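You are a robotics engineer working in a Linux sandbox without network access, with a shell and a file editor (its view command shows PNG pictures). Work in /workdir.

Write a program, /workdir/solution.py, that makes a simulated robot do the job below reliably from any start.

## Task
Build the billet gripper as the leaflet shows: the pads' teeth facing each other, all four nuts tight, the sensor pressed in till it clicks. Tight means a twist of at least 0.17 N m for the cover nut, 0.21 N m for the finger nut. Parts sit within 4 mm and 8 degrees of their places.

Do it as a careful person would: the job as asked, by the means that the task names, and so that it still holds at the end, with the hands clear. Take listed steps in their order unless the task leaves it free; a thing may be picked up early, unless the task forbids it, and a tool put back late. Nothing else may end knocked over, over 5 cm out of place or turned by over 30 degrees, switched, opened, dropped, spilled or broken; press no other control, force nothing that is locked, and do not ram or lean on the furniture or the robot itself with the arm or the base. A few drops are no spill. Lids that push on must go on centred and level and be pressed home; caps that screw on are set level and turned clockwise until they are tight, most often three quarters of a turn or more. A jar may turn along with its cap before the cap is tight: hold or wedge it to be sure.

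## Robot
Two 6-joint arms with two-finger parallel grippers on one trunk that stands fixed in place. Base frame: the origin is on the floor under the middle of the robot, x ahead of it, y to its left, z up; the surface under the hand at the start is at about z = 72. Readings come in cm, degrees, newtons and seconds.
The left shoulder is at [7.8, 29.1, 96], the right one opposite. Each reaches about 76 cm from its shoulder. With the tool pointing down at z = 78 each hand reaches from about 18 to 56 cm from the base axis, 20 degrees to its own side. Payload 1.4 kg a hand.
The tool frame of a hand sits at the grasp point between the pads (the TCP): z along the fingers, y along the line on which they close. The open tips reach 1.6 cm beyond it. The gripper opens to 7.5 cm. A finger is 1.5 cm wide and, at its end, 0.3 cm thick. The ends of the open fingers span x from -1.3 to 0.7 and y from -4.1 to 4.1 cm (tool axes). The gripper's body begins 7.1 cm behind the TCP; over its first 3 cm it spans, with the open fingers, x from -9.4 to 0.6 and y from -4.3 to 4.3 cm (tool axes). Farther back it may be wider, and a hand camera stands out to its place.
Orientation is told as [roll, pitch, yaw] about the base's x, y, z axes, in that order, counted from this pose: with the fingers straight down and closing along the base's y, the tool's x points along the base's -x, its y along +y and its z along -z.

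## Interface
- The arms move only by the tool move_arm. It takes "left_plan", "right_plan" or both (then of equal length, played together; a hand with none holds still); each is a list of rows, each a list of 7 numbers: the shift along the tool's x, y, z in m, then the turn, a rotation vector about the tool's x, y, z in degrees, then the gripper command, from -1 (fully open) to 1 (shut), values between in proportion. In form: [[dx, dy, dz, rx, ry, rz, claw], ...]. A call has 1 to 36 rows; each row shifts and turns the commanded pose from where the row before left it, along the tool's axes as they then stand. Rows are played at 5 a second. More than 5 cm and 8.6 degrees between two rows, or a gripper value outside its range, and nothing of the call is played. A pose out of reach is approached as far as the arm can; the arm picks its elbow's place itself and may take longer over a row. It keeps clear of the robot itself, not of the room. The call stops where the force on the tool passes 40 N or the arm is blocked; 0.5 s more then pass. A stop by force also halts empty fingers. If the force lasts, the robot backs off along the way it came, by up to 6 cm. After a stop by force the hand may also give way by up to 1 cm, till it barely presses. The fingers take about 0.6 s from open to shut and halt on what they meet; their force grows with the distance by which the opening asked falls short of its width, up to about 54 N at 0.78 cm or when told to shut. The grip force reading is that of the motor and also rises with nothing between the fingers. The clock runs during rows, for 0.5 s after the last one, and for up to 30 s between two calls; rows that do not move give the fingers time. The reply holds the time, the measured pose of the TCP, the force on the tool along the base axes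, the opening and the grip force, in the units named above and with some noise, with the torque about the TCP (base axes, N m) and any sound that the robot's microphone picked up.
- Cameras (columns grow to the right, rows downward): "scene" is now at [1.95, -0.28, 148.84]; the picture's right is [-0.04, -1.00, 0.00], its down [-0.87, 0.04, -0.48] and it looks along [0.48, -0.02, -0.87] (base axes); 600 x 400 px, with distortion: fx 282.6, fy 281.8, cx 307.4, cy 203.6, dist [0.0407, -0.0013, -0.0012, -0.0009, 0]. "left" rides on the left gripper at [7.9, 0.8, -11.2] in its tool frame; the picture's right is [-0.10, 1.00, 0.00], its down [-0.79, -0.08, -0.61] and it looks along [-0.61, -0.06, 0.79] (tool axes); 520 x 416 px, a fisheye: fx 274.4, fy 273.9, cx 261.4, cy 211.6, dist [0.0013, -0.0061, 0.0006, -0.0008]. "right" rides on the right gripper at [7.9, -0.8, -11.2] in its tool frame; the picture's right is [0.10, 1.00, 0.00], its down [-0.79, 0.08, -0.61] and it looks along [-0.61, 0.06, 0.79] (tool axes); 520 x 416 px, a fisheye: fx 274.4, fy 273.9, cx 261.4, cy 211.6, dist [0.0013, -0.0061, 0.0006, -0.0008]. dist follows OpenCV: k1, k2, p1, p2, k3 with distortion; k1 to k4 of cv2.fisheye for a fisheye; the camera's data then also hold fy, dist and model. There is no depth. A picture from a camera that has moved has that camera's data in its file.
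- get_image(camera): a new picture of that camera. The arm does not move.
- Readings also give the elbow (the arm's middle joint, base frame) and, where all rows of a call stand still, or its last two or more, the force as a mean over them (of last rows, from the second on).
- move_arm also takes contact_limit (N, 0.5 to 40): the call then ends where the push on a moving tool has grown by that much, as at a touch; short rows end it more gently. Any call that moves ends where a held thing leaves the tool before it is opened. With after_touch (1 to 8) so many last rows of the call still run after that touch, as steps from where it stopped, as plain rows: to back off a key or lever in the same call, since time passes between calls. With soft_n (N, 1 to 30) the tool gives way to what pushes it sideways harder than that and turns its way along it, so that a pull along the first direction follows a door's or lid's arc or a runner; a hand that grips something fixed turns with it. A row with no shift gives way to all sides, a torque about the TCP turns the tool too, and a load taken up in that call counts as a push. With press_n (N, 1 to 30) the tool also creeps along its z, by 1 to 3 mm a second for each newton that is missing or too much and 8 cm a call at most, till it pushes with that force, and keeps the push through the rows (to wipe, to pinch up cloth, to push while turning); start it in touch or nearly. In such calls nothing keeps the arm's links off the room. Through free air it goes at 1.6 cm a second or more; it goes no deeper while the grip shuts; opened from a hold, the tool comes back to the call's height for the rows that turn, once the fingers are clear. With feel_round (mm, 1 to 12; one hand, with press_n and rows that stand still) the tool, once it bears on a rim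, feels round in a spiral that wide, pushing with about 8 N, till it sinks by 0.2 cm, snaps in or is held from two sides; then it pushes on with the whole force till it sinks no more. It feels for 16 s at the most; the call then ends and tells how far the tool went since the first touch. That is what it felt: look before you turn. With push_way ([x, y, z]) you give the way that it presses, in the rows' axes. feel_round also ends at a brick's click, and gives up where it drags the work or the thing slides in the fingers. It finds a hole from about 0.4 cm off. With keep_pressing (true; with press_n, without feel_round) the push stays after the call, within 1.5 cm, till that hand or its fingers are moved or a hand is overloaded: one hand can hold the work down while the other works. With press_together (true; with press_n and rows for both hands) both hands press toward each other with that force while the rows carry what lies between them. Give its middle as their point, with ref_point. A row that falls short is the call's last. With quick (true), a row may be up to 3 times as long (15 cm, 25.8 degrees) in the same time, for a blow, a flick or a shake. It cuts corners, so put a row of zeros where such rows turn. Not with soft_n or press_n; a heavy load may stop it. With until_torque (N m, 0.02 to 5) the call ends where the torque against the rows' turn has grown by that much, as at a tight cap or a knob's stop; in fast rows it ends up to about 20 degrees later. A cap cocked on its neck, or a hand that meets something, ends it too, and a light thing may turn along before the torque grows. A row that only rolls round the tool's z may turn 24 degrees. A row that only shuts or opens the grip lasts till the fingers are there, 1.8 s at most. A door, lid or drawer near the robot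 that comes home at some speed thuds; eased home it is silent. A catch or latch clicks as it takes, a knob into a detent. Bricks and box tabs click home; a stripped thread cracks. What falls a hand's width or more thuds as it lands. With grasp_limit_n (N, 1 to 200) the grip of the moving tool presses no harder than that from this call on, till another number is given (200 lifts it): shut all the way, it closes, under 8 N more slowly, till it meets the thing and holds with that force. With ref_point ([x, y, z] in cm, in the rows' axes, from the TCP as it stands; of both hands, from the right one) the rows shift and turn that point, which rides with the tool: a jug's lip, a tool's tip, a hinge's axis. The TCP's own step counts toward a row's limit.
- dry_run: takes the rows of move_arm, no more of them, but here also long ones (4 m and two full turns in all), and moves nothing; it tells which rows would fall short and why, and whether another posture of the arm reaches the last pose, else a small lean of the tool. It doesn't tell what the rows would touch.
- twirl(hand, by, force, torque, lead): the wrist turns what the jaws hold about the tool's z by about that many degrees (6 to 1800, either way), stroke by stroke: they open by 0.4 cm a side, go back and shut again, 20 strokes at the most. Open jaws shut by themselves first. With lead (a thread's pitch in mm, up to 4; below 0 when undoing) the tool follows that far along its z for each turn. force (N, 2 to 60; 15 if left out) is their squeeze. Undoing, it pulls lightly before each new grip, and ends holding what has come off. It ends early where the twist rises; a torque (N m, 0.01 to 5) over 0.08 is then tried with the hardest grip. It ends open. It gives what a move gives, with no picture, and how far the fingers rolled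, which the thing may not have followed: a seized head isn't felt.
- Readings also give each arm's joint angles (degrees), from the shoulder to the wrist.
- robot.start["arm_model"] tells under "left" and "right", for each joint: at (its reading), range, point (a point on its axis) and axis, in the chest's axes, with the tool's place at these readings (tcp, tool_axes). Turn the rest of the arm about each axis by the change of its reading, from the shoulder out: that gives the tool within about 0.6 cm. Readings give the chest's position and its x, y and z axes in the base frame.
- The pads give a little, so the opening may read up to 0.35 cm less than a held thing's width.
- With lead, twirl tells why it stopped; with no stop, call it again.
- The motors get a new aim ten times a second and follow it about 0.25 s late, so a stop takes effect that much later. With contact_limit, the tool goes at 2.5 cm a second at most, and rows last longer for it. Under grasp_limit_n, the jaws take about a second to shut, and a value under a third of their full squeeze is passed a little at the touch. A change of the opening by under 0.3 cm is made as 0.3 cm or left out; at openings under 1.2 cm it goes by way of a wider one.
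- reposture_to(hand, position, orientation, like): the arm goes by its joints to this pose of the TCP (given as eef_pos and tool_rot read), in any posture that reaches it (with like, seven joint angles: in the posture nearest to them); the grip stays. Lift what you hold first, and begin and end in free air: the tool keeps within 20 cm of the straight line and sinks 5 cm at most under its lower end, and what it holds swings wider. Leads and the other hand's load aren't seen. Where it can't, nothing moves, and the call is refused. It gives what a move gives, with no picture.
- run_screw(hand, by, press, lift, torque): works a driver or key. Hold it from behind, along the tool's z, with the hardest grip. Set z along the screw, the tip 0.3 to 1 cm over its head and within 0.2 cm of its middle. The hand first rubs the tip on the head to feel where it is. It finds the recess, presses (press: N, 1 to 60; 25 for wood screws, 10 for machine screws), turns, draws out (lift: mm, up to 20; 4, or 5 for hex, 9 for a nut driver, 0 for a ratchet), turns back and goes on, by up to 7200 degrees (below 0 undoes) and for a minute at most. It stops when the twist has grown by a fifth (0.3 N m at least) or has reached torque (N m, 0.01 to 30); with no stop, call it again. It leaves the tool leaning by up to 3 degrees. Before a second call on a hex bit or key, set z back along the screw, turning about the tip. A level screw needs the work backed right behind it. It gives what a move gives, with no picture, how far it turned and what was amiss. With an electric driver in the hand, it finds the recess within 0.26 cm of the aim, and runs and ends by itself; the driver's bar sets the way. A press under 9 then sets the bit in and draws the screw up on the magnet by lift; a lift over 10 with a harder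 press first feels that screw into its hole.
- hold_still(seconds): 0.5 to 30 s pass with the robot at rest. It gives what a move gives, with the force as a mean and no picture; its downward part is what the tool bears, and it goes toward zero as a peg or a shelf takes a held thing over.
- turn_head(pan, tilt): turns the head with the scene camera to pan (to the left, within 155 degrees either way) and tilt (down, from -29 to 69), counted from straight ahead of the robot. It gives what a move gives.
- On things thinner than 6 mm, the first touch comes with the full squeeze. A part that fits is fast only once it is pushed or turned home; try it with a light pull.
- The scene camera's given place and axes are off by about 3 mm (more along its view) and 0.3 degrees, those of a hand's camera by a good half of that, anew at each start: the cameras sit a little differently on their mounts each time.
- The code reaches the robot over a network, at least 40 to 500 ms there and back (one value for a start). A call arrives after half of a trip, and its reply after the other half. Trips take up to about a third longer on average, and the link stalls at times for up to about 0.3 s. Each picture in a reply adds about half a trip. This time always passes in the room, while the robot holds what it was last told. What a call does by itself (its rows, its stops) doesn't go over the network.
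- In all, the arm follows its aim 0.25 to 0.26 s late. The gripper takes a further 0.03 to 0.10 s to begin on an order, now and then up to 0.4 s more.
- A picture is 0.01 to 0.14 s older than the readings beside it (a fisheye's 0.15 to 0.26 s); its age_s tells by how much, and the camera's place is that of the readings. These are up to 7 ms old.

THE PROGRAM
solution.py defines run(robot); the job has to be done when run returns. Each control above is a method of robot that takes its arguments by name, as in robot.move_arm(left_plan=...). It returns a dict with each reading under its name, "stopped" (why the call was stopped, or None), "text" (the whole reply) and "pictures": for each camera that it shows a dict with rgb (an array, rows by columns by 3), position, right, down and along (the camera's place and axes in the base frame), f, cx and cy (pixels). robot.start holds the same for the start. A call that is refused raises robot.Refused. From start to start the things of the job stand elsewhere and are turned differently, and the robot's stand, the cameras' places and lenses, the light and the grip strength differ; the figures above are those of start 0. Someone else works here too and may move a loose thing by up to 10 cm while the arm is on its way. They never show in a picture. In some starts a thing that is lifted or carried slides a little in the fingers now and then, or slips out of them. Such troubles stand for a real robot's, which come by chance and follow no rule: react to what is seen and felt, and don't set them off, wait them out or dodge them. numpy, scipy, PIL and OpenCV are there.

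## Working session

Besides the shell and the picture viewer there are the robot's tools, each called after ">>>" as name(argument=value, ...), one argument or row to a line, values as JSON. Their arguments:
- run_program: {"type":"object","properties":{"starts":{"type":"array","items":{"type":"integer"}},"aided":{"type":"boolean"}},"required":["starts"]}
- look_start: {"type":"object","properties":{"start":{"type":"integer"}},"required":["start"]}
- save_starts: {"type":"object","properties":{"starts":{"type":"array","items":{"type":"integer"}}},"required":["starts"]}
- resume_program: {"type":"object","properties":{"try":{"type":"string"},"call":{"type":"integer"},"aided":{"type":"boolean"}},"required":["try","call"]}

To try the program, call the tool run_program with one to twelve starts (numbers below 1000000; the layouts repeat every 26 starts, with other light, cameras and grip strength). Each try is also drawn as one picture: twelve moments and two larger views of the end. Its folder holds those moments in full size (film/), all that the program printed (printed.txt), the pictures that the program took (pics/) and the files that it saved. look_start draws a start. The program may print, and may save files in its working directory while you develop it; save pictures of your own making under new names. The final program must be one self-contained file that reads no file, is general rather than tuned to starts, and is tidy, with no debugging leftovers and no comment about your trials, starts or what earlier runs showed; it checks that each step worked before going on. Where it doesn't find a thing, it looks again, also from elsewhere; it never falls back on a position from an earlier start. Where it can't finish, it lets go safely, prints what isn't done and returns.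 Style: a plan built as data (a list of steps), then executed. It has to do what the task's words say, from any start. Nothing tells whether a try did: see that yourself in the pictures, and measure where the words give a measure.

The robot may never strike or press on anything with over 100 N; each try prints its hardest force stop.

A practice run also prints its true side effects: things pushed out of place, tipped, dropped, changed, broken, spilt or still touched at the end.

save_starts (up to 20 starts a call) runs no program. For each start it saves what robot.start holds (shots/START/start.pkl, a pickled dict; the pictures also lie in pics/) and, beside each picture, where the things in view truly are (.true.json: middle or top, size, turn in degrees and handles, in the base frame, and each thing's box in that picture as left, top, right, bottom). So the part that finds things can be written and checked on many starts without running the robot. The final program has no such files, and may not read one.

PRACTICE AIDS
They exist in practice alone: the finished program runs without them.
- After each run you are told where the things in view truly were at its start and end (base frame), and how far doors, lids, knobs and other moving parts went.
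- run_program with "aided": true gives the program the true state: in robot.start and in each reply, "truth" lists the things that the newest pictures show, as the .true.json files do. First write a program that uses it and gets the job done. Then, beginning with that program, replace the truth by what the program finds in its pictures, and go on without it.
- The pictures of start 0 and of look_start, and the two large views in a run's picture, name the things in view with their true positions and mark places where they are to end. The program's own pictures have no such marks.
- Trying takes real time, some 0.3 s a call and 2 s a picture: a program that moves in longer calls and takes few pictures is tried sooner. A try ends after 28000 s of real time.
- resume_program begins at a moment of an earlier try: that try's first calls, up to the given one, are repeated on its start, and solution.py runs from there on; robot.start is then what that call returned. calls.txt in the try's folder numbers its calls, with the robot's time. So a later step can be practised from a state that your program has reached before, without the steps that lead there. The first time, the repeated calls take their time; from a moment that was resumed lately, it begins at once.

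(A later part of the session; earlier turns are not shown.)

```bash
cd /workdir && cat src/6_look.py
```

```text
# ---------------------------------------------------------------- looking and getting about

APART = 2.5


class Bench:
    """The work place: what stands where, how to look at it, and how to get a hand there."""

    def __init__(self, robot):
        self.robot, self.knowledge = robot, Knowledge()
        self.arms = [Arm(robot, name, self.knowledge) for name in SIDES]
        self.housing, self.top, self.allowed, self.wall = None, None, None, []
        for arm in self.arms:
            picture = self.picture(arm)
            arm.mount = inverse(arm.told) @ picture.told
            self.measure_mount(picture)
            arm.resync()

    def other(self, arm):
        return self.arms[arm is self.arms[0]]

    def loose(self, kind=None):
        return [thing for thing in self.knowledge.things
                if not thing.fitted and thing.holder is None and kind in (None, thing.kind)]

    def obstacles(self, *without):
        things = [thing for thing in self.knowledge.things if thing.holder is None and thing not in without]
        return Obstacles(things, self.wall, TABLE if self.housing is None else self.housing.pose[2, 3])

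    # -------- pictures

    def picture(self, arm):
        """A new picture from a hand's camera, or from the head's for None."""
        camera = arm.name if arm else 'scene'
        picture = Picture(self.robot.get_image(camera=camera)['pictures'][camera])
        picture.arm = arm
        return picture

    def camera(self, picture):
        return self.knowledge.camera(picture.arm, picture)[0]

    def screen(self, picture, loose=True):
        """Notes what may block the picture's view: the arms and the things known so far."""
        back = inverse(self.camera(picture))
        picture.screens = [(thing, thing.kind.shape, back @ thing.world(), 0.08) for thing in self.knowledge.things
                           if loose or thing.fitted or thing.holder]
        for arm in self.arms:
            picture.screens.append((None, gripper_shape(arm.opening), back @ arm.tool(), 0.15 if picture.arm else 2))
            if arm is not picture.arm:
                picture.screens.append((None, arm.shape(), back, 0.5))
        picture.screens.append((None, SHELF, back, 0.5))

    def measure(self, picture, thing, least=0.45):
        """Fits a thing's edges near where it is expected and learns from that; tells whether it was there."""
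        self.screen(picture)
        shape = thing.kind.shape
        expected, H, doubt = self.knowledge.expect(picture.arm, picture, thing)
        points, pixels, _, weights = picture.outline(shape, expected, thing)
        if weights.sum() < 10:
            return None
        motion = picture.motion(expected, points, pixels)
        blur = np.sqrt(np.einsum('nij,jk,nik->n', motion, doubt, motion).mean())
        fits = [picture.fit(shape, expected, doubt, None, thing, (2.5, 1.5, 1, 0.7, 0.7)[2 if blur < 1.2 else 0:])]
        if blur > 2:
            start = picture.slide(shape, expected, int(min(3 * blur, 45)), thing)
            fits.append(picture.fit(shape, expected, doubt, start, thing, (4, 2.5, 1.5, 1, 0.7, 0.7)[1 if blur < 6 else 0:]))
        fit = max(fits, key=lambda fit: fit.quality)
        away = untwist(inverse(expected) @ fit.pose)
        surprise = np.sqrt(away @ np.linalg.solve(doubt, away))
        trace('measure', picture, thing, fit, blur, surprise)
        if fit.quality < least or surprise > 6:
            return False
        self.knowledge.learn(expected, H, doubt, fit)
        return True

    def measure_mount(self, picture):
        """Learns from the open fingertips how the camera sits on its hand."""
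        picture.screens = []
        expected, H, doubt = self.knowledge.expect_fingertips(picture.arm)
        fit = max((picture.fit(FINGERTIPS, expected, doubt, start, None, (4, 2.5, 1.5, 1, 0.7, 0.7))
                   for start in (None, picture.slide(FINGERTIPS, expected, 10))), key=lambda fit: fit.quality)
        if fit.quality > 0.55:
            self.knowledge.learn(expected, H, doubt, fit)

    def look(self, arm, *things):
        """Takes a picture and measures the housing, where it is near, and these things in it."""
        picture = self.picture(arm)
        if np.linalg.norm(self.camera(picture)[:3, 3] - self.housing.centre()) < 38:
            self.measure(picture, self.housing)
        return picture, [self.measure(picture, thing) for thing in things]

    def take_stock(self, picture, centre=None, radius=None):
        """Replaces what is known of the loose things in view by what the picture shows."""
        self.screen(picture, loose=False)
        camera = self.camera(picture)
        view = TopView(picture, camera, self.top, centre, radius)
        inside = np.ones(EXTENT, bool) if centre is None else np.linalg.norm((places() - centre)[..., :2], axis=2) < radius - 3
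        known = self.loose()
        for find in view.find(PARTS + (BLOCK,), self.allowed & inside):
            where = apply(find.pose, find.kind.middle)
            clear = picture.shows(apply(inverse(camera) @ find.pose, find.kind.shape.points)).mean()
            twins = [thing for thing in known if thing.kind is find.kind
                     and np.linalg.norm(thing.centre() - where) < 2 + find.kind.size.max() / 4]
            if twins:
                known.remove(twins[0])
                if clear < 0.6 or (twins[0].verified and not picture.arm and np.linalg.norm(twins[0].centre() - where) < 1):
                    continue
            elif find.score < 0.45 or len(self.knowledge.things) >= 24:
                continue
            thing = twins[0] if twins else self.knowledge.add(find.kind, find.pose)
            self.put(thing, find.pose)
            thing.score = find.score
            thing.verified = bool(picture.arm) and np.linalg.norm(camera[:3, 3] - where) < 30 and clear > 0.6
        for thing in known:
            where, points = thing.centre(), apply(inverse(camera) @ thing.pose, thing.kind.shape.points)
            near = centre is None or np.linalg.norm((where - centre)[:2]) < radius - 3 - thing.kind.size.max() / 2
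            if near and picture.shows(points).mean() > 0.8 and (picture.arm or thing.kind is not BLOCK):
                self.knowledge.things.remove(thing)
        return view

    def put(self, thing, T, slack=0.6):
        """Notes that a thing rests on the table in the way that is nearest to this pose."""
        rest = max(thing.kind.rests, key=lambda rest: rest[2, 2] * T[2, 2] if thing.kind.spins == ROUND and len(thing.kind.rests) > 1
                   else rest[2, :3] @ T[2, :3])
        axis = 0 if abs(rest[2, 2]) > 0.9 else 2
        heading = (np.arctan2(T[1, axis], T[0, axis]) - np.arctan2(rest[1, axis], rest[0, axis])) / RAD
        laid = shift(z=self.housing.pose[2, 3]) @ turn('z', heading if thing.kind.period(rest) else 0) @ rest
        laid = shift(*(apply(T, thing.kind.middle) - apply(laid, thing.kind.middle))[:2]) @ laid
        self.knowledge.lay(thing, laid, spread(slack, slack, 0.03, 0.1, 0.1, 8 * slack), self.housing)

    # -------- the head's view

    def face(self, point):
        self.robot.turn_head(pan=float(np.arctan2(point[1], point[0]) / RAD),
                             tilt=float(min(np.arctan2(149 - TABLE, np.hypot(*point[:2])) / RAD, 68)))
        self.knowledge.head_moved()

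    def find_housing(self):
        for target in (None, (52, 0), (40, -35), (40, 35), (15, -50), (15, 50)):
            if target:
                self.face(target)
            picture = self.picture(None)
            self.screen(picture)
            finds = TopView(picture, picture.told).find([HOUSING])
            if finds and finds[0].score > 0.5:
                self.housing = self.knowledge.add(HOUSING, finds[0].pose)
                self.housing.fitted = True
                self.knowledge.lay(self.housing, finds[0].pose, spread(1, 1, 0.2, 0.02, 0.02, 2))
                return
        raise Trouble('the housing is nowhere to be seen')

    def map_table(self, picture):
        """Finds the extent of the table top and the leaflet that stands on it."""
        self.screen(picture, loose=False)
        view = TopView(picture, self.camera(picture))
        back, left, _ = np.moveaxis(apply(inverse(self.housing.pose), places()), -1, 0)
        paper = ((view.colours['white'] > 0.5) & (back > 7) & (back < 60) & (np.abs(left) < 38)).astype(np.uint8)
        outlines, _ = cv2.findContours(cv2.morphologyEx(paper, cv2.MORPH_CLOSE, disc(3)), cv2.RETR_EXTERNAL, cv2.CHAIN_APPROX_SIMPLE)
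        cv2.drawContours(paper, outlines, -1, 1, -1)
        paper &= cv2.dilate(cv2.morphologyEx(paper, cv2.MORPH_OPEN, disc(15)), disc(8))
        if paper.any():
            spots = cv2.convexHull(np.argwhere(paper))[:, 0]
            fill(paper, spots, 1)
            self.wall = [np.c_[CORNER + spots * CELL, np.full(len(spots), TABLE + 32)]]
        near = (np.abs(back) < 36) & (np.abs(left) < 56)
        bare = cv2.morphologyEx((view.colours['table'] > 0.5).astype(np.uint8), cv2.MORPH_OPEN, disc(6))
        top = np.zeros_like(bare)
        fill(top, np.argwhere((bare > 0) & near & (paper == 0)), 1)
        self.top = (top > 0) & (paper == 0) & (view.seen > 0)
        self.allowed = near & (cv2.erode(paper, disc(10)) == 0) & ((cv2.dilate(top, disc(10)) > 0) | (view.seen == 0))

    def survey(self):
        """With the arms out of the way, sees from the head where everything is; gives the places in plain view."""
        for arm in self.arms:
            self.park(arm)
        if self.housing is None:
            self.find_housing()
            self.face(apply(self.housing.pose, (-5, 0, 0)))
        picture = self.picture(None)
        self.measure(picture, self.housing, 0.3)
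        if self.top is None:
            self.map_table(picture)
        return self.take_stock(picture).seen > 0

    # -------- moving

    def raised(self, arm, T, height):
        """The pose lifted to a height, and moved towards or from the shoulder as far as the reach demands."""
        inward = shoulder(arm.side)[:2] - T[:2, 3]
        options = np.array([shift(*(back * inward / np.linalg.norm(inward)), max(height - T[2, 3], 0)) @ T
                            for back in sorted(np.arange(-12, 20, 0.5), key=abs)])
        return next(iter(options[arm.room_at(options) > 1.5]), T)

    def apart(self, arm, q):
        """The least room between the two arms, with this one at q."""
        a, b = arm.balls(q), self.other(arm).balls()
        return (np.linalg.norm(a[:, None, :3] - b[:, :3], axis=2) - a[:, None, 3] - b[:, 3]).min()

    def route(self, arm, goal):
        """The corners of a free way in joint angles, over the obstacles but no higher than they demand."""
        obstacles, start = self.obstacles(), arm.tool()
        carried = np.zeros((0, 3)) if arm.load is None else apply(arm.load.pose, arm.load.kind.shape.points[::3])
        routes = [[self.raised(arm, T, max(start[2, 3], goal[2, 3]) + rise) for T in (start, goal)]
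                  for rise in (0, 2, 4, 7, 10, 14, 18, 23)]
        home = aim(shoulder(arm.side) + (28, 0, 4), 0, 10)
        routes += [[self.raised(arm, start, height), home, self.raised(arm, goal, height)] for height in (92, 100)]
        distance, angle = gap(start, goal)
        margin, height = (0.4, 0.3) if distance < 2.5 and angle < 12 else (1.2, 1.0)
        best = None
        for route in routes:
            corners = [arm.true_joints()] + [joints(arm.side, T) for T in route + [goal]]
            if not np.isfinite(corners).all():
                continue
            legs = [np.linspace(a, b, 2 + int(np.abs(b - a).max() / 1.5)) for a, b in zip(corners, corners[1:])]
            tools = [forward(arm.side, leg) for leg in legs]
            spare = obstacles.clearance(np.vstack(tools[1:-1]), arm.opening, margin, carried).min() - height
            if distance > 10:
                lowest = (np.vstack(tools[1:-1])[:, 2] @ np.c_[np.vstack([HULL, carried]), np.ones(len(HULL) + len(carried))].T).min()
                spare = min(spare, (lowest - TABLE - 7.5) / 12)
            free = arm.room_at(np.vstack(tools))
            spare = min(spare, (free.min() - min(free[0], free[-1], 1.5) + 0.5) / 2)
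            for leg, end in ((tools[0], 0), (tools[-1], -1)):
                heights = obstacles.clearance(leg, arm.opening, 0.2, carried)
                spare = min(spare, heights.min() - min(heights[end], 0.3) + 0.2)
            if best is None or spare > best[0]:
                best = spare, corners, np.vstack(legs)
            if spare >= 0:
                break
        if best is None or best[0] < -0.8:
            raise Trouble('no free way for the %s hand' % arm.name)
        return best[1], min(self.apart(arm, q) for q in best[2][::3]) > APART

    def travel(self, arm, goal, wait=2, alone=False):
        """Takes the tool to a pose in free air; the other arm makes way if it has to."""
        corners, clear = self.route(arm, goal)
        if not clear and not alone:
            self.park(self.other(arm))
        readings = [q - arm.error(q) for before, q in zip(corners, corners[1:]) if np.abs(q - before).max() > 0.05]
        why = arm.follow(*readings, pace=1.0 if arm.load is None else 0.6, wait=wait)
        if why:
            raise Trouble('the %s hand was stopped on its way: %s' % (arm.name, why))
        if np.abs(arm.command - arm.q - arm.trail(arm.q, 0)).max() > 4:
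            arm.resync()
            if gap(arm.tool(), goal)[0] > 3:
                arm.bar(goal)
                raise Trouble('the %s hand falls short of its goal' % arm.name)

    def park(self, arm):
        rest = aim((22, 54 * arm.side, 99), 55 * arm.side, 0)
        if gap(arm.tool(), rest)[0] > 5:
            self.travel(arm, rest, wait=0, alone=True)
            arm.resync()

    def viewpoints(self, arm, point, distance, margin=3.0):
        """Tool poses from which the hand's camera sees a point from this far, with the cost of each."""
        ahead = (7.9 - 0.37 * distance, 0, 0.93 * distance - 11.2)
        tools = np.array([aim(point, heading, tilt) @ shift(*ahead @ -np.eye(3))
                          for heading in range(-180, 180, 10) for tilt in range(-30, 51, 10)])
        costs = posture_cost(arm, tools, 0)
        costs[self.obstacles().clearance(tools, WIDEST, margin) < margin] = np.inf
        return tools[np.isfinite(costs)], costs[np.isfinite(costs)]

    def calibrate(self, arm):
        """Looks at the housing from several sides, which teaches the filter the arm's errors."""
        point = apply(self.housing.pose, (0, 0, 4))
        tools, costs = (np.concatenate(parts) for parts in zip(*(self.viewpoints(arm, point, d, 4.0) for d in (22, 28, 34))))
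        angles, chosen = joints(arm.side, tools), []
        for _ in range(min(7, len(tools))):
            novelty = np.min([np.linalg.norm((angles - angles[k]) * [1, 1, 1, 1, 1, 0.6], axis=1) for k in chosen] or [0 * costs], 0)
            distance = np.linalg.norm(tools[:, :3, 3] - point, axis=1)
            chosen.append(int(np.argmax(novelty - 6 * costs - 1.5 * distance)))
        seen = 0
        while chosen:
            k = chosen.pop(int(np.argmin([np.abs(angles[k] - arm.q).max() for k in chosen])) if seen else 0)
            self.travel(arm, tools[k])
            picture = self.picture(arm)
            if seen < 3:
                self.measure_mount(picture)
            seen += bool(self.measure(picture, self.housing))
        if len(tools) and seen < 3:
            raise Trouble('the %s hand\'s camera does not find the housing' % arm.name)
```

```bash
cd /workdir && cat src/7_fit.py
```

```text
# ---------------------------------------------------------------- handling the parts

def place_in_housing(step):
    """Where the leaflet shows a step's part."""
    supports = [other for other in STEPS if other.name == step.support]
    return place_in_housing(supports[0]) @ step.seat if supports else step.seat


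class Aim:
    """A held part and the seat that it is meant for."""

    def __init__(self, arm, support, seat, planned):
        self.arm, self.thing, self.support = arm, arm.load, support
        self.relative = min((seat @ turn('z', spin) for spin in self.thing.kind.spins),
                            key=lambda relative: gap(support.pose @ relative, planned)[1])

    def seat(self):
        return self.support.pose @ self.relative

    def tool(self, height, x=0.0, y=0.0):
        """The tool pose that holds the part so far over and beside its seat."""
        return shift(x, y, height) @ self.seat() @ inverse(self.thing.pose)

    def nose(self):
        return apply(self.thing.pose, self.thing.kind.nose)

    def off(self):
        """How far the part's nose is from its seat, and the part's turn from there in degrees."""
        return -self.arm.miss(self.tool(0), self.nose()) / [1, 1, 1, RAD, RAD, RAD]

    def arc(self, level):
        """If the shoulder alone lowers the part to a level: its turn, the part's x, y and heading there,
        and how these follow the wrist's three joints."""
        J = jacobian(self.arm.side, self.arm.true_joints(), apply(self.arm.tool(), self.nose()))
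        J[3:] /= RAD
        off, slope = self.off(), J[:, 1] / J[2, 1]
        return ((level - off[2]) / J[2, 1], (off + slope * (level - off[2]))[[0, 1, 5]],
                (J - np.outer(slope, J[2]))[[0, 1, 5], 3:])

    def steer(self, level, spot):
        """Turns the wrist until the shoulder's arc would take the part to this spot of the level."""
        arm = self.arm
        within = np.array([0.05, 0.05, 99 if self.thing.kind.spins == ROUND else 5 / self.thing.kind.size.max()])
        for k in range(5):
            _, landing, J = self.arc(level)
            miss, J = (np.r_[spot, 0] - landing) / within, J / within[:, None]
            if np.linalg.norm(miss) < 1 + 0.2 * k:
                return
            used = [0, 1, 2] if abs(miss[2]) > 0.7 else [0, 1]
            change = np.zeros(6)
            change[3:][used] = np.linalg.lstsq(J[:, used], miss, rcond=None)[0]
            change[3:] *= np.linalg.norm(J * change[3:], axis=0) > 0.6
            arm.nudge(change)

    def swing(self, level, pace=0.4):
        """Takes the part to a level with the shoulder, the wrist resting in the middle of its friction."""
        arm, change = self.arm, np.zeros(6)
        change[1] = self.arc(level)[0]
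        taut = np.where([0, 1, 0, 1, 1, 1], arm.q + arm.trail(arm.q, np.sign(change)), arm.command)
        rows = 1 + int(abs(change[1]) / pace)
        arm.play(*(taut + change * k / rows for k in range(rows + 1)))


class Fitter(Bench):
    """Fetches the parts and fits them."""

    def __init__(self, robot):
        super().__init__(robot)
        self.built, self.last_seen = {}, {}

    def seat(self, step):
        return self.built[step.support].pose @ step.seat

    # -------- choosing

    def free_spots(self, thing, berth=0.0, count=10):
        """Poses on the bare table, clear of everything else, in which a thing could be set down."""
        kind = thing.kind
        taken = np.zeros(EXTENT, np.uint8)
        for other in self.knowledge.things:
            if other is not thing and other.holder is None:
                fill(taken, cells(apply(other.pose, other.kind.shape.corners())), 1)
        fill(taken, cells(apply(self.housing.pose, square(-9.5 - berth, 5.5 + berth, -12 - berth, 12 + berth, 0))), 1)
        width = cv2.distanceTransform((self.top & (taken == 0)).astype(np.uint8), cv2.DIST_L2, 5) * CELL
        points, rest = places()[::4, ::4].reshape(-1, 3), kind.rests[0]
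        spare = width[::4, ::4].ravel() - np.linalg.norm(np.ptp(apply(rest, kind.shape.corners()), axis=0)[:2]) / 2
        reach = np.array([np.linalg.norm((points - shoulder(arm.side))[:, :2], axis=1) for arm in self.arms])
        merit = np.minimum(spare, 4) - 0.15 * np.abs(reach.min(0) - 38) - 0.3 * np.maximum(reach.max(0) - 54, 0) * (reach.max(0) < 66)
        merit[(spare < 1.5) | (points[:, 0] < 22)] = -np.inf
        spots = []
        while len(spots) < count and np.isfinite(merit.max()):
            spots.append(points[merit.argmax()])
            merit[np.linalg.norm(points - spots[-1], axis=1) < 8] = -np.inf
        return [shift(*spot[:2], self.housing.pose[2, 3]) @ turn('z', heading) @ rest
                for spot in spots for heading in range(0, kind.period(rest), 20) or [0]]

    def plan(self, thing, step, favourite=None):
        obstacles = self.obstacles(thing)
        carry = plan_carry(thing.kind, thing.pose, self.seat(step), step.rise, [], self.arms, obstacles, favourite)
        if carry is None or carry.cost > 7:
            carry = plan_carry(thing.kind, thing.pose, self.seat(step), step.rise, self.free_spots(thing),
                               self.arms, obstacles, favourite)
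        return carry

    def spares(self, kind):
        """The likeliest loose things of a kind, no more of them than are still needed."""
        needed = kind.count - sum(thing.kind is kind for thing in self.built.values())
        return sorted(self.loose(kind), key=lambda thing: -thing.score)[:needed]

    def choose(self, step):
        if not self.spares(step.kind):
            self.search(step.kind)
        carries = [(thing, self.plan(thing, step)) for thing in self.spares(step.kind)]
        carries = [(thing, carry) for thing, carry in carries if carry]
        if not carries:
            self.inspect_any(self.spares(step.kind)[0].centre())
            raise Trouble('no %s is within reach' % step.kind.name)
        return min(carries, key=lambda pair: pair[1].cost)

    def search(self, kind):
        """Looks for a missing thing with the head, then with the hands: first where the head's view is blocked."""
        hidden = self.allowed & ~self.survey()
        points = places()[::32, ::32][self.allowed[::32, ::32]]
        dark = cv2.GaussianBlur(hidden.astype(np.float32), (0, 0), 20)[::32, ::32][self.allowed[::32, ::32]]
        merit = np.minimum(dark, 0.15) - np.linalg.norm(points - self.housing.centre(), axis=1) / 200
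        if kind in self.last_seen:
            merit += 0.5 * ramp(np.linalg.norm((points - self.last_seen[kind])[:, :2], axis=1), 25, 0)
        while not self.spares(kind):
            if not np.isfinite(merit.max()):
                raise Trouble('no %s is to be seen' % kind.name)
            point = points[merit.argmax()]
            merit[np.linalg.norm(points - point, axis=1) < (13 if self.inspect_any(point) else 1)] = -np.inf

    def inspect_any(self, point):
        """Looks at a place with the nearer hand that can; tells whether one could."""
        for arm in sorted(self.arms, key=lambda arm: np.linalg.norm(shoulder(arm.side) - point)):
            try:
                return self.inspect(arm, point, arm.tool())
            except Trouble:
                continue
        return None

    # -------- picking up and setting down

    def inspect(self, arm, point, then):
        """Looks closely, and from well above, at what lies round a point."""
        tools, costs = (np.concatenate(parts) for parts in zip(*(self.viewpoints(arm, point, d) for d in (21, 26, 32, 39))))
        if not len(tools):
            raise Trouble('the %s hand cannot get a view' % arm.name)
        rays = (tools @ arm.mount)[:, :3, 3] - point
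        distance = np.linalg.norm(rays, axis=1)
        detour = np.abs(joints(arm.side, tools) - joints(arm.side, then)).max(1)
        arm.claw = -1.0
        self.travel(arm, tools[np.argmin(0.5 * costs + detour / 30 + distance / 8 + 8 * ramp(rays[:, 2] / distance, 0.8, 0.2))])
        picture, _ = self.look(arm)
        self.take_stock(picture, point, 17)
        return picture

    def pick(self, thing, carry):
        """Takes hold of a thing and lifts it; tells whether it was still where it had been seen."""
        arm, grasp = carry.arm, carry.grasp
        relative = inverse(thing.pose) @ carry.source.tool
        arm.open_to(max(carry.source.opening, 4.5) if self.obstacles().clearance(
            (shift(z=2.5) @ carry.source.tool)[None], 4.5) > 0.5 else carry.source.opening)
        self.travel(arm, shift(z=2.5) @ carry.source.tool)
        if not self.look(arm, thing)[1][0]:
            return False
        if gap(thing.pose @ relative, carry.source.tool)[0] > 1:
            return False
        arm.open_to(carry.source.opening)
        arm.settle(shift(z=2.2) @ thing.pose @ relative, within=(0.12, 0.4, 2.0))
        if not self.look(arm, thing)[1][0]:
            return False
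        arm.glide(shift(z=0.1) @ thing.pose @ relative)
        meant = thing.pose @ relative
        if np.linalg.norm(arm.miss(meant, (0, 0, TIP))[:3]) > 1:
            arm.resync()
            arm.bar(meant)
            raise Trouble('the %s hand does not get down to the %s' % (arm.name, thing.kind.name))
        arm.settle(meant, within=(0.08, 0.1, 1.5), tries=3)
        trace('pick miss', arm.miss(meant, (0, 0, TIP)) * [1, 1, 1, 57, 57, 57])
        arm.set_jaws(0)
        trace('closed', arm.opening, grasp.grip.width)
        if not -0.45 < arm.opening - grasp.grip.width < 0.25:
            arm.set_jaws(carry.source.opening)
            self.withdraw(arm)
            return False
        swung = 1 + abs(grasp.grip.skew) / 4
        self.knowledge.hold(thing, arm, meant, grasp.held, spread(0.03 * swung, 0.02, 0.03 * swung, 0.5, 0.7 * swung, 0.5))
        arm.load, arm.width = thing, arm.opening
        self.withdraw(arm, 2.5)
        self.check_load(arm)
        return True

    def withdraw(self, arm, height=3.0):
        tool = arm.tool()
        why = arm.glide(self.raised(arm, tool, tool[2, 3] + height), wait=2)
        if why:
            raise Trouble('the %s hand was stopped: %s' % (arm.name, why))

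    def check_load(self, arm, *others):
        """Measures the held thing, allowing for more slip if it is not where it was."""
        thing = arm.load
        if arm.opening < arm.width - 0.3:
            raise Trouble('the %s has slipped out of the hand' % thing.kind.name)
        picture, _ = self.look(arm, *others)
        for slip in (0, 0.1, 0.4):
            self.knowledge.loosen(thing, spread(slip, 0, slip, 0, 25 * slip, 0))
            if self.measure(picture, thing) is not False:
                return
        raise Trouble('the %s is not seen in the hand' % thing.kind.name)

    def let_go(self, arm, opening):
        arm.load = None
        arm.resync()
        arm.set_jaws(opening)

    def set_down(self, arm, target):
        thing = arm.load
        self.travel(arm, shift(z=3) @ target.thing @ inverse(thing.pose))
        self.check_load(arm)
        goal = target.thing @ inverse(thing.pose)
        arm.glide(shift(z=0.5) @ goal)
        arm.glide(shift(z=-0.15) @ goal, pace=0.1)
        where = thing.world()
        self.let_go(arm, target.opening)
        self.put(thing, where, 0.2)
        self.withdraw(arm)

    def take(self, thing, carry, plan):
        """Looks closely at a thing, plans again with what that shows, and picks it up; gives the carry if it worked."""
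        self.last_seen[thing.kind] = thing.centre()
        picture = self.inspect(carry.arm, thing.centre(), carry.source.tool)
        carry = thing in self.loose() and self.measure(picture, thing) and plan(carry.arm)
        trace('carry', thing.kind.name, *((carry.arm.name, carry.cost, 'final' if carry.final else 'relay', carry.grasp.grip, tilt_of(carry.source.tool), tilt_of(carry.target.tool)) if carry else ['none']))
        return carry if carry and self.pick(thing, carry) else None

    def fetch(self, step):
        """Gets a part into a hand that can take it to its seat."""
        for _ in range(12):
            thing, carry = self.choose(step)
            carry = self.take(thing, carry, lambda arm: self.plan(thing, step, arm))
            if carry and carry.final:
                return carry
            if carry:
                self.set_down(carry.arm, carry.target)
        raise Trouble('the %s could not be picked up' % step.kind.name)

    def clear_for(self, steps):
        """Moves aside the parts that the growing assembly would put out of reach."""
        for k, step in enumerate(steps):
            coming = [Thing(early.kind, self.housing.pose @ place_in_housing(early), None) for early in steps[:k]]
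            for thing in self.spares(step.kind):
                if np.linalg.norm(thing.centre() - self.housing.centre()) > 22 + thing.kind.size.max() / 2:
                    continue
                later = Obstacles([self.housing] + coming, self.wall, TABLE)
                if min(site_costs(thing.kind, [thing.pose], arm, grasps(thing.kind), later, 2.5)[0].min() for arm in self.arms) < 3:
                    continue

                def plan(favourite=None):
                    return plan_carry(thing.kind, thing.pose, self.housing.pose @ place_in_housing(step), step.rise,
                                      self.free_spots(thing, 4), self.arms, self.obstacles(thing), favourite, aside=True)

                carry = k and plan()
                carry = carry and self.take(thing, carry, plan)
                if carry:
                    self.set_down(carry.arm, carry.target)

    def put_back(self, arm):
        """Sets whatever a hand holds down on the nearest free spot."""
        thing, held = arm.load, inverse(arm.load.pose)
        spots = self.free_spots(thing)
        grasp = Grasp(held, held, arm.width, Grip(None, 0, arm.width))
        costs, spins, openings = site_costs(thing.kind, spots, arm, [grasp], self.obstacles(), 3.0) if spots else [[np.inf]] * 3
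        k = np.argmin(costs)
        if not np.isfinite(costs[k]):
            raise Trouble('there is no place for the %s' % thing.kind.name)
        self.set_down(arm, Stop(spots[k] @ spins[k, 0], None, openings[k, 0]))

    def recover(self):
        """After a mishap: takes the hands clear, empties them and looks at everything anew."""
        for arm in self.arms:
            arm.resync()
            if arm.load and arm.opening < arm.width - 0.3:
                self.last_seen[arm.load.kind] = arm.tool()[:3, 3]
                self.knowledge.things.remove(arm.load)
                arm.load = None
            if not arm.load and arm.claw > 0.9:
                arm.set_jaws(arm.opening + 1.0)
            if self.obstacles().clearance(arm.tool()[None], arm.opening, 1.2)[0] < 4:
                self.withdraw(arm, 4)
            if arm.load:
                self.put_back(arm)
        self.survey()

    # -------- fitting

    def call_witness(self, arm, point):
        """Brings the other hand's camera to see the held part from another side; gives that arm if it can."""
        other, thing = self.other(arm), arm.load
        tools, costs = (np.concatenate(parts) for parts in zip(*(self.viewpoints(other, point, d) for d in (20, 24, 29))))
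        tools, costs = np.concatenate([tools, other.tool()[None]]), np.r_[costs, -1.0]
        rays = point - (tools @ other.mount)[:, :3, 3]
        distance = np.linalg.norm(rays, axis=1)
        own = (point - (arm.tool() @ arm.mount)[:3, 3])[:2]
        across = np.abs(rays[:, 0] * own[1] - rays[:, 1] * own[0]) / np.linalg.norm(own) / distance
        merit = 6 * np.minimum(across, 0.75) - distance / 6 - 0.4 * costs
        merit[-1] -= 9 * (rays[-1] @ (tools[-1] @ other.mount)[:3, 2] < 0.8 * distance[-1])
        hand, points = gripper_shape(arm.opening), apply(thing.pose, thing.kind.shape.points[::3])
        options = []
        for k in np.argsort(-merit)[:150]:
            if len(options) < 25 and self.apart(other, joints(other.side, tools[k])) > APART + 1:
                eye = apply(inverse(arm.tool()), (tools[k] @ other.mount)[:3, 3])
                options.append((merit[k] - 4 * hand.hides(points, eye, 0.1).mean(), k))
        for _, k in sorted(options, reverse=True)[:6]:
            if k == len(tools) - 1:
                return other
            if self.route(other, tools[k])[1]:
                self.travel(other, tools[k])
                return other
        return None

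    def line_up(self, step, arm, planned, helped=True):
        """Holds the part over its seat and measures both, from two sides where the other hand can help."""
        thing, support = arm.load, self.built[step.support]
        aim_at = Aim(arm, support, step.seat, planned)
        seen = [] if support is self.housing else [support]
        self.travel(arm, aim_at.tool(step.rise + 1.3))
        self.check_load(arm, *seen)
        trace('hover', aim_at.off())
        witness = helped and self.call_witness(arm, apply(thing.world(), thing.kind.nose))
        if witness:
            self.look(witness, *seen, thing)
            trace('witness', aim_at.off())
        arm.glide(aim_at.tool(step.rise + 0.6), wait=2)
        trace('lower', aim_at.off())
        self.check_load(arm, *seen)
        trace('own', aim_at.off())
        if witness:
            self.look(witness, *seen, thing)
            trace('witness', aim_at.off())
        return aim_at

    def tap_in(self, aim_at, level, depth=0.3, taps=24):
        """Taps the part on the rim in a widening pattern until it sinks past this level."""
        arm = aim_at.arm
        arm.settle(aim_at.tool(level + 0.6), aim_at.nose(), (0.25, 0.3, 0.8), tries=2)
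        arm.play(arm.q + arm.trail(arm.q, 0))
        for k in range(taps):
            spot = 0.06 * np.sqrt(k) * np.array([np.cos(2.4 * k), np.sin(2.4 * k)])
            for _ in range(3):
                if aim_at.off()[2] < level + 0.25:
                    aim_at.swing(level + 0.6, 1)
            aim_at.steer(level, spot)
            before = aim_at.arc(level)[1]
            aim_at.swing(level - 0.8)
            trace('tap', spot, before, aim_at.arc(level)[1], aim_at.off())
            if aim_at.off()[2] < level - depth:
                return True
        return False

    def insert(self, step, aim_at, short):
        """Works the part down to this height over its seat; tells whether it got there."""
        level = step.rise
        for _ in range(4):
            if not self.tap_in(aim_at, level):
                break
            aim_at.arm.glide(aim_at.tool(short - 0.4), pace=0.12)
            trace('down', aim_at.off())
            level = aim_at.off()[2]
            if level < short + 0.25:
                return True
        return False

    def settle_in(self, thing, height=0.0, lean=0.2, play=1.0):
        """Notes that a fitted part is so far over its seat, and how far it may lean and have turned."""
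        self.knowledge.lay(thing, shift(z=height) @ self.seat(thing.step),
                           spread(0.06, 0.06, 0.06 + lean / 30, lean, lean, play), self.built[thing.step.support])

    def leave(self, step, carry, height=0.0):
        arm, thing = carry.arm, carry.arm.load
        self.let_go(arm, carry.target.opening)
        thing.fitted, thing.step, self.built[step.name] = True, step, thing
        self.settle_in(thing, height, thing.kind.lean)
        self.withdraw(arm, step.rise + 0.3)
        if not self.confirm(arm, thing):
            self.last_seen[thing.kind] = thing.centre()
            self.knowledge.things.remove(self.built.pop(step.name))
            raise Trouble('the %s is not in its place' % step.name)

    def confirm(self, arm, thing):
        """Whether a fitted part is seen where it should be, from here or from two other sides."""
        point, eyes = apply(thing.pose, thing.kind.nose), []
        while not self.look(arm, thing)[1][0]:
            if len(eyes) == 2:
                return False
            eyes.append((arm.tool() @ arm.mount)[:3, 3])
            tools, costs = (np.concatenate(parts) for parts in zip(*(self.viewpoints(arm, point, d) for d in (19, 23, 28))))
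            places = (tools @ arm.mount)[:, :3, 3]
            novelty = np.minimum(np.linalg.norm(places[:, None] - eyes, axis=2).min(1), 12)
            arm.claw = -1.0
            self.travel(arm, tools[np.argmax(novelty - costs - np.linalg.norm(places - point, axis=1) / 2 + places[:, 2] / 4)])
        return True
```

```bash
cd /workdir && cat src/8_nuts.py src/9_steps.py dev.py solution.py ed.py build.sh
```

```text
# ---------------------------------------------------------------- nuts

TURNS = 6.2
PITCH = {COVER_NUT: 0.1, FINGER_NUT: 0.125}


class Stroke:
    """A hand's hold on a nut, and the headings through which it can turn it clockwise."""

    def __init__(self, arm, held, headings, costs, seat):
        self.arm, self.held, self.headings, self.costs, self.seat = arm, held, headings, costs, seat

    def tool(self, heading, height):
        return pose(self.seat()[:3, 3] + height * UP) @ turn('z', heading) @ self.held

    def sweep(self, start, end, height, lag=(0, 0, 0)):
        way = np.linspace(start, end, 2 + int(abs(end - start) / 7.6))[1:]
        why = self.arm.follow(*(self.arm.reading_for(pose(lag) @ self.tool(heading, height)) for heading in way))
        if why:
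            raise Trouble('the %s hand was stopped: %s' % (self.arm.name, why))


def plan_stroke(holds, span, seat, rise, obstacles):
    """Of these arms and tool poses in the nut's frame, the one that turns the nut far with little strain."""
    headings, best = np.arange(180, -181, -5), (-np.inf, None)
    for arm, held in holds:
        tools = np.array([pose(seat()[:3, 3]) @ turn('z', heading) @ held for heading in headings])
        costs = posture_cost(arm, tools, rise, 3.0)
        free = costs < 6
        free[free] = obstacles.clearance(tools[free], span + 0.9) > 0.02
        for limit in (1.5, 2, 2.5, 3, 4, 6):
            for first, last in np.flatnonzero(np.diff(np.r_[0, free & (costs < limit), 0])).reshape(-1, 2):
                merit = min(5 * (last - first - 1), 170) - 20 * limit
                if merit > best[0] and last - first > 5:
                    best = merit, Stroke(arm, held, headings[first:last], costs[first:last], seat)
    if best[1] is None:
        raise Trouble('there is no room to turn the nut')
    return best[1]


class Builder(Fitter):
    """Does the steps of the plan."""

    def get_ready(self):
        self.survey()
        self.built['housing'] = self.housing
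        for arm in self.arms:
            self.calibrate(arm)
            self.park(arm)
        trace('done', self, 0)

    def finish(self):
        """Leaves the hands empty and clear of the work."""
        try:
            if any(arm.load or arm.claw > 0.9 for arm in self.arms):
                self.recover()
            for arm in self.arms:
                self.park(arm)
        except (Trouble, self.robot.Refused) as trouble:
            print('The hands could not be put away: %s.' % trouble)

    def place(self, step, short=0.0):
        """Lowers a part onto its seat, or till it is this far short of it."""
        if step.name in self.built:
            return
        carry = self.fetch(step)
        for _ in range(2):
            if self.insert(step, self.line_up(step, carry.arm, carry.target.thing), short + carry.grasp.grip.short):
                return self.leave(step, carry, short)
        raise Trouble('the %s does not go in' % step.name)

    def come_down(self, arm, thing, goal, opening):
        """Brings the open jaws down round a fitted part; `goal` gives the tool's pose from what is known by then."""
        arm.open_to(opening)
        self.travel(arm, shift(z=2.3) @ goal())
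        self.look(arm, thing)
        arm.settle(shift(z=2) @ goal(), within=(0.15, 0.4, 2))
        arm.glide(shift(z=0.1) @ goal())
        arm.settle(goal(), within=(0.15, 0.25, 2), tries=2)

    def grip_fitted(self, thing, holds, width):
        """Grips a fitted part in the easiest and most upright of these ways; gives the arm."""
        obstacles, options, tools = self.obstacles(thing), [], thing.pose @ holds
        for arm in self.arms:
            costs = posture_cost(arm, tools, 2.5, 3.0) + np.abs(tilt_of(tools) - 10) / 8
            costs[obstacles.clearance(tools, width + 1.2) < 0.05] = np.inf
            options.append((costs.min(), arm.side, arm, holds[costs.argmin()]))
        cost, _, arm, held = min(options)
        trace('grip fitted', cost, arm.name, tilt_of(held))
        if not np.isfinite(cost):
            raise Trouble('the %s is out of reach' % thing.step.name)
        self.come_down(arm, thing, lambda: thing.pose @ held, width + 1.2)
        self.squeeze(arm, thing, width)
        return arm

    @staticmethod
    def squeeze(arm, thing, width, force=200):
        arm.set_jaws(0, grasp_limit_n=force)
        if not -0.45 < arm.opening - width < 0.25:
            raise Trouble('the jaws miss the %s' % thing.step.name)

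    def fit_pad(self, step):
        """Puts a pad on its finger, and by the pad turns the finger back as far as its nut has dragged it round."""
        self.place(step)
        pad, finger = self.built[step.name], self.built[step.support]
        holds = np.array([aim((0, 0, 1.1), heading, tilt) @ shift(z=-TIP) for heading in (90, -90) for tilt in range(-10, 56, 5)])
        for _ in range(3):
            off = (inverse(self.housing.pose) @ pad.pose - place_in_housing(step))[1, 3]
            trace('pad off', off)
            if abs(off) < 0.22:
                return
            arm = self.grip_fitted(pad, holds, 3.0)
            start, way = arm.tool(), -np.sign(off) * self.housing.pose[:3, 1]
            for push in np.arange(0.4, 4, 0.25):
                arm.follow(arm.reading_for(pose(push * way) @ start), wait=1)
                trace('straighten', push, (arm.tool() - start)[:3, 3], arm.reply[arm.name + '_force'])
                if (apply(arm.tool(), (0, 0, TIP)) - apply(start, (0, 0, TIP))) @ way > abs(off) - 0.05:
                    break
            self.let_go(arm, 4.2)
            for thing, play in ((self.built[finger.step.support], 1.0), (finger, 2.0), (pad, 0.7)):
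                self.settle_in(thing, 0, 0.4, play)
            self.withdraw(arm)
            if not self.confirm(arm, pad):
                raise Trouble('the %s is not seen in its place' % step.name)
        raise Trouble('the %s stays off to one side' % step.name)

    def screw(self, step):
        """Puts a nut on its stud and tightens it."""
        if step.name not in self.built:
            self.start_thread(step)
        self.tighten(step)

    def start_thread(self, step):
        carry = self.fetch(step)
        arm, nut, thread = carry.arm, carry.arm.load, TURNS * PITCH[step.kind]
        stroke = plan_stroke([(arm, inverse(nut.pose))], arm.width, lambda: shift(z=thread) @ self.seat(step), step.rise,
                             self.obstacles())
        easiest = stroke.headings[np.argmin(stroke.costs - stroke.headings / 100)]
        trace('stroke', tilt_of(stroke.held), stroke.headings[[0, -1]], easiest)
        self.park(self.other(arm))
        for _ in range(3):
            aim_at = self.line_up(step, arm, stroke.tool(easiest, 0) @ nut.pose, helped=False)
            stroke.held = inverse(nut.pose)
            if self.tap_in(aim_at, step.rise, 0.2):
                stroke.sweep(easiest, stroke.headings[0], -0.4)
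                stroke.sweep(*stroke.headings[[0, -1]], -0.6)
                low = aim_at.off()[2]
                trace('turned', aim_at.off())
                aim_at.swing(low + 1.5)
                trace('pulled', aim_at.off())
                if aim_at.off()[2] < low + 0.7:
                    return self.leave(step, carry, thread - 0.05)
        raise Trouble('the %s does not take the thread' % step.name)

    def tighten(self, step):
        nut, width, pitch = self.built[step.name], step.kind.grips[0].width, PITCH[step.kind]
        height = (inverse(self.seat(step)) @ nut.pose)[2, 3]
        self.settle_in(self.built[step.clamps], 0, 2)
        holds = [(arm, shift(z=0.1) @ grasp.held) for arm in self.arms for grasp in grasps(step.kind) if -11 < tilt_of(grasp.held) < 56]
        stroke = plan_stroke(holds, width, lambda: self.seat(step), 2.5, self.obstacles(nut))
        arm, first, last = stroke.arm, stroke.headings[0], stroke.headings[-1]
        trace('stroke', arm.name, tilt_of(stroke.held), first, last, height)
        self.park(self.other(arm))
        self.come_down(arm, nut, lambda: stroke.tool(first, height), width + 1.1)
        careful, lag = 0, np.zeros(3)
        for _ in range(int(10 * 360 / (first - last))):
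            heading, force, tight = first, None, False
            while heading > last and not tight:
                if force != (200 if careful else 35):
                    force = 200 if careful else 35
                    self.squeeze(arm, nut, width, force)
                angle = min(heading - last, 4 if careful else max(15, 360 * (height / pitch - 0.7)))
                stroke.sweep(heading, heading - angle, height)
                heading, height = heading - angle, max(height - pitch * angle / 360, 0)
                trace('stroke', heading, height * 10, arm.opening, arm.twist(), arm.reply[arm.name + '_torque'], arm.miss(stroke.tool(heading, height), (0, 0, TIP))[:3])
                tight = careful and arm.twist() > step.torque + 0.2
                careful = 6 if arm.twist() > 0.2 else max(careful - 1, 0)
                self.settle_in(nut, 0 if tight else height)
            self.let_go(arm, width + 1.1)
            if tight:
                self.settle_in(self.built[step.clamps], 0, 0.4, 2)
                self.withdraw(arm)
                if self.confirm(arm, nut):
                    return
                raise Trouble('the %s is stiff before it is down' % step.name)
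            stroke.sweep(last, first, height, lag)
            lag += 0.7 * np.clip(arm.miss(stroke.tool(first, height), (0, 0, TIP))[:3], -0.4, 0.4)
            trace('start', arm.miss(stroke.tool(first, height), (0, 0, TIP))[:3])
            arm.settle(stroke.tool(first, height), within=(0.35, 0.4, 3), tries=3)
        raise Trouble('the %s does not get tight' % step.name)

    def press(self, step):
        """Stands the sensor in its bracket, then takes it from above and presses it in till it clicks."""
        self.place(step, 0.15)
        sensor, width = self.built[step.name], step.kind.grips[0].width
        holds = [aim((0, 0, 4.1), heading, tilt) @ shift(z=-TIP) for heading in range(-180, 180, 10) for tilt in range(-10, 51, 5)]
        arm, clicked = self.grip_fitted(sensor, np.array(holds), width), False
        for force in range(4, 35, 3):
            arm.play(arm.q + arm.strain(arm.q, -force * UP, (0, 0, TIP)), pace=0.3, wait=2)
            trace('push', force, arm.reply[arm.name + '_force'], arm.opening)
            if clicked:
                break
            clicked = 'snap' in arm.reply['text'] or 'click' in arm.reply['text']
        arm.play(arm.q, pace=0.4)
        self.let_go(arm, width + 1.2)
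        self.settle_in(sensor, 0 if clicked else 0.15)
        self.withdraw(arm, 2.5)
        if not (clicked and self.confirm(arm, sensor)):
            raise Trouble('the sensor has not clicked in')

# ---------------------------------------------------------------- the plan

def at(x, y, z, heading=0):
    return shift(x, y, z) @ turn('z', heading)


# The seat is counted in the support's frame; `rise` is how far over it the part first meets the work.
Step = namedtuple('Step', 'name action kind support seat rise clamps torque', defaults=(None, 0))
STEPS = [
    Step('piston', Builder.place, PISTON, 'housing', at(0, 0, 2.8), 3.66),
    Step('left slider', Builder.place, SLIDER, 'housing', at(0, 3.98, 4.5, 90), 1.96),
    Step('right slider', Builder.place, SLIDER, 'housing', at(0, -3.98, 4.5, 90), 1.96),
    Step('cover', Builder.place, COVER, 'housing', at(0, 0, 6.52, 90), 3.55),
    Step('left cover nut', Builder.screw, COVER_NUT, 'housing', at(0, 8.62, 7.53), 1.02, 'cover', 0.17),
    Step('right cover nut', Builder.screw, COVER_NUT, 'housing', at(0, -8.62, 7.53), 1.02, 'cover', 0.17),
    Step('left finger', Builder.place, FINGER, 'left slider', at(0, 3.96, 3.05, 180), 2.55),
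    Step('right finger', Builder.place, FINGER, 'right slider', at(0, 3.96, 3.05, 180), 2.55),
    Step('left finger nut', Builder.screw, FINGER_NUT, 'left slider', at(0, 0, 4.55), 1.05, 'left finger', 0.21),
    Step('right finger nut', Builder.screw, FINGER_NUT, 'right slider', at(0, 0, 4.55), 1.05, 'right finger', 0.21),
    Step('left pad', Builder.fit_pad, PAD, 'left finger', at(0.41, -3.695, 0.55, 0), 1.15),
    Step('right pad', Builder.fit_pad, PAD, 'right finger', at(-0.41, -3.695, 0.55, 180), 1.15),
    Step('sensor', Builder.press, SENSOR, 'housing', at(-4.09, -8.22, 4.22), 1.62),
]


def persist(builder, action, tries=4):
    """Does something, and after each mishap tidies up and does it again."""
    for k in range(tries):
        try:
            if k:
                builder.recover()
            return action()
        except (Trouble, builder.robot.Refused) as trouble:
            print('Trouble: %s.' % trouble)
    raise Trouble('gave up after %d tries' % tries)


def run(robot):
    builder, todo = Builder(robot), list(STEPS)
    try:
        persist(builder, builder.get_ready)
        persist(builder, lambda: builder.clear_for(STEPS))
        while todo:
            persist(builder, lambda: todo[0].action(builder, todo[0]))
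            print('Done: %s.' % todo.pop(0).name)
            trace('done', builder, len(STEPS) - len(todo))
    except Trouble as trouble:
        print('Not done: %s (%s).' % (', '.join(step.name for step in todo), trouble))
    builder.finish()
"""development helpers: tracing, drawing, state saving"""
import sys,pickle,time,os,traceback
import main
from main import *
np.set_printoptions(precision=2,suppress=True,linewidth=220)
class Spy:
    def __init__(s,robot): s._r=robot; s.calls=0; s.start=robot.start; s.Refused=robot.Refused; s.truth=None; s.npic=0; s.time=0
    def __getattr__(s,n):
        if n.startswith('_'): raise AttributeError(n)
        f=getattr(s._r,n)
        def g(**k):
            r=f(**k); s.calls+=1; s.npic+=n=='get_image'; s.time=r.get('time',s.time)
            if r.get("truth"): s.truth=r["truth"]
            extra=[l for l in r['text'].split('\n') if not l.startswith(('left','right','chest','head','time'))]
            if extra and n!='get_image': print('   #%d %s: %s'%(s.calls,n,extra))
            return r
        return g
TRUE={'piston':'piston','slider':'slider','cover':'plate','cover nut':'cover nut','finger':'gripper finger','finger nut':'finger nut','pad':'pad','sensor':'sensor'}
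QUIET=set(); SPY=[None]; SAVE=[True]
def overlay(picture,items,size=420,gain=1.4):
    a=np.clip(255*(picture.rgb[:,:,::-1]/255.*gain)**0.8,0,255).astype(np.uint8)
    U=np.vstack([picture.outline(sh,T,o)[1] for sh,T,o in items]+[np.zeros((0,2))]); h,w=a.shape[:2]
    c=(max(0,int(U[:,0].min())-14),max(0,int(U[:,1].min())-14),min(w,int(U[:,0].max())+14),min(h,int(U[:,1].max())+14)) if len(U) else (0,0,w,h)
    k=size/max(c[2]-c[0],c[3]-c[1]); a=cv2.resize(a[c[1]:c[3],c[0]:c[2]],None,fx=k,fy=k,interpolation=cv2.INTER_CUBIC)
    for u in (U-c[:2]+.5)*k-.5: cv2.circle(a,(int(u[0]*16),int(u[1]*16)),13,(0,0,255),-1,cv2.LINE_AA,4)
    return a[::-1,::-1].copy() if picture.fisheye else a
def trace(what,*a):
    c=SPY[0].calls if SPY[0] else 0
    if what=='measure':
        picture,thing,fit,blur,surprise=a
        if SPY[0] and picture.arm:
            with open('meas.pkl','ab') as f: pickle.dump(dict(c=c,arm=picture.arm.name,q=picture.arm.q,cmd=picture.arm.command,mount=picture.arm.mount,kind=thing.kind.name,held=thing.holder and thing.holder.name,T=fit.pose,told=fit.told,quality=fit.quality,npic=SPY[0].npic),f)
        if thing.kind.name not in QUIET or surprise>3.5 or fit.quality<.55: print('  #%d %s sees %s%s q%.2f n%d blur %.1f surprise %.1f'%(c,picture.arm.name[0] if picture.arm else 'head',thing.kind.name,'(held)' if thing.holder else '',fit.quality,fit.amount,blur,surprise))
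        if SAVE[0]:
            os.makedirs('m',exist_ok=True); im=overlay(picture,[(thing.kind.shape,fit.pose,thing)]); cv2.putText(im,'%d q%.2f'%(c,fit.quality),(3,14),0,.5,(0,255,255),1); cv2.imwrite('m/%04d_%s.jpg'%(c,thing.kind.name.replace(' ','')),im)
    elif what=='done':
        save(a[0],str(a[1]))
        if a[1]==0: stock(a[0])
        else: tru(a[0],TRUE[STEPS[a[1]-1].kind.name])
    else: print('#%d'%c,what,*[np.round(x,2) if isinstance(x,(float,np.floating)) else x for x in a])
main.trace=trace
def spy(robot): SPY[0]=Spy(robot); return SPY[0]
KINDS={k.name:k for k in PARTS+(HOUSING,BLOCK)}
class P(pickle.Pickler):
    def persistent_id(s,o):
        if isinstance(o,Kind): return o.name
        if isinstance(o,Spy): return 'robot'
        if isinstance(o,Step): return '#'+o.name
class U(pickle.Unpickler):
    def persistent_load(s,i): return SPY[0] if i=='robot' else next(s for s in STEPS if s.name==i[1:]) if i[0]=='#' else KINDS[i]
def save(b,tag):
    with open('state_%s.pkl'%tag,'wb') as f: P(f).dump((b,SPY[0].calls))
    print('== saved',tag,'at call',SPY[0].calls,'time',SPY[0].time,'real %.0f'%(time.time()-T0))
def load(run,tag):
    b,c=U(open('/workdir/runs/%s/state_%s.pkl'%(run,tag),'rb')).load()
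    if SPY[0]: SPY[0].calls=c
    b.knowledge.arms=b.arms; b.__class__=Builder
    for a in b.arms: a.barred=getattr(a,'barred',[])
    b.last_seen=getattr(b,'last_seen',{})
    for s in STEPS:
        if s.name in b.built: b.built[s.name].step=s
    return b
def fresh(robot):
    b=Builder(robot); b.survey(); b.built['housing']=b.housing; stock(b)
    for a in b.arms: b.calibrate(a); b.park(a)
    print(b.housing.pose[:3,3],heading(b.housing.pose),[b.knowledge.errors[a.slot][[0,1,2,3,4,5,24,25,26]] for a in b.arms])
    return b
def tru(b,name):
    for t in SPY[0].truth or []:
        if name in t['name']: print('   TRUE',t['name'],t['centre'],t['yaw'],t['tilt'])
def heading(T,k=0): return np.arctan2(T[1,k],T[0,k])/RAD
def stock(b):
    print('stock:','; '.join('%s %.2f %s %.0f'%(t.kind.name,t.score,t.centre().round(1),heading(t.world(),2*(t.kind is SENSOR))) for t in b.knowledge.things))
T0=time.time()

def meas(run):
    out=[]
    with open('/workdir/runs/%s/meas.pkl'%run,'rb') as f:
        while True:
            try: out.append(pickle.load(f))
            except EOFError: return out

_play=Arm.play; LOUD=[False]
def play(self,*c,**k):
    c0,q0=self.command.copy(),self.q.copy(); r=_play(self,*c,**k)
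    with open('play.pkl','ab') as f: pickle.dump(dict(c=SPY[0].calls,arm=self.name,c0=c0,q0=q0,c1=self.command.copy(),q1=self.q.copy(),n=len(c),k=k,load=self.load and self.load.kind.name,force=self.reply[self.name+'_force'],torque=self.reply[self.name+'_torque'],opening=self.opening),f)
    if LOUD[0]: print('   #%d dc'%SPY[0].calls,self.command-c0,'dq',self.q-q0,'lag',self.command-self.q)
    return r
Arm.play=play
def plays(run):
    out=[]
    with open('/workdir/runs/%s/play.pkl'%run,'rb') as f:
        while True:
            try: out.append(pickle.load(f))
            except EOFError: return out
_follow=Arm.follow
def follow(self,*r,**k):
    a=r[-2] if len(r)>1 else self.q; res=_follow(self,*r,**k)
    if r:
      with open('follow.pkl','ab') as f: pickle.dump(dict(c=SPY[0].calls,arm=self.name,a=a,b=r[-1],q=self.q,cmd=self.command,k=k,load=self.load and self.load.kind.name,com=None if self.load is None else apply(self.load.pose,self.load.kind.middle),by=sys._getframe(1).f_code.co_name+'/'+sys._getframe(2).f_code.co_name),f)
    return res
Arm.follow=follow
def logs(run,name):
    out=[]
    try:
      with open('/workdir/runs/%s/%s.pkl'%(run,name),'rb') as f:
        while True: out.append(pickle.load(f))
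    except (EOFError,FileNotFoundError): return out
def snap(b,a,name,point=None,r=70,k=4):
    p=b.picture(a); im=np.clip(255*(p.rgb[:,:,::-1]/255.*1.4)**0.75,0,255).astype(np.uint8)
    if point is not None:
        u=p.project(apply(inverse(b.camera(p)),point)); im=cv2.resize(cv2.getRectSubPix(im,(2*r,2*r),(float(u[0]),float(u[1]))),None,fx=k,fy=k,interpolation=cv2.INTER_CUBIC)
    cv2.imwrite('s_%s.png'%name,im[::-1,::-1] if a else im)

def go(robot,run=None,k=0,upto=13):
    robot=spy(robot); QUIET.update(KINDS)
    if run is None: return main.run(robot)
    b=load(run,str(k))
    if k==0: persist(b,lambda:b.clear_for(STEPS))
    for i in range(k,upto):
        persist(b,lambda:STEPS[i].action(b,STEPS[i])); trace('done',b,i+1)
    if upto==13: b.finish()
    return b
import sys; sys.path.insert(0,'/workdir')
from dev import *
def run(robot):
    k=Knowledge(); a=Arm(robot,'right',k); l=Arm(robot,'left',k)
    def rows(T,n,d): return [[*map(float,(T[:3,:3].T@d)/100),0,0,0,1.]]*n
    print(robot.dry_run(right_plan=rows(a.told,8,np.array([0,0,-.3])))['text'][:600])
    print(a.told[:3,3],l.told[:3,3],tilt_of(l.told),l.q)
    r=robot.move_arm(left_plan=[[0,0,-.03,0,0,0,-1.]]*2); print(r['right_eef_pos'],r['right_force'],r['left_eef_pos'])
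    r=robot.hold_still(seconds=1); print(r['right_eef_pos'],r['right_force'])
    for i in range(3):
        r=robot.move_arm(right_plan=rows(a.told,2,np.array([0,0,-.25]))+rows(a.told,2,np.zeros(3))); print(r['right_eef_pos'],r['right_force'])
def sub(f,a,b,n=1):
    import glob
    f=glob.glob('/workdir/src/%s*'%f)[0] if isinstance(f,int) else f
    s=open(f).read(); assert a in s,(f,a); open(f,'w').write(s.replace(a,b,n))
def between(f,a,z,b):
    import glob
    f=glob.glob('/workdir/src/%s*'%f)[0] if isinstance(f,int) else f
    s=open(f).read(); i=s.index(a); j=s.index(z,i+1) if z else len(s); open(f,'w').write(s[:i]+b+s[j:])
cat /workdir/src/[0-9]*.py > /workdir/main.py
python /workdir/chk.py
```

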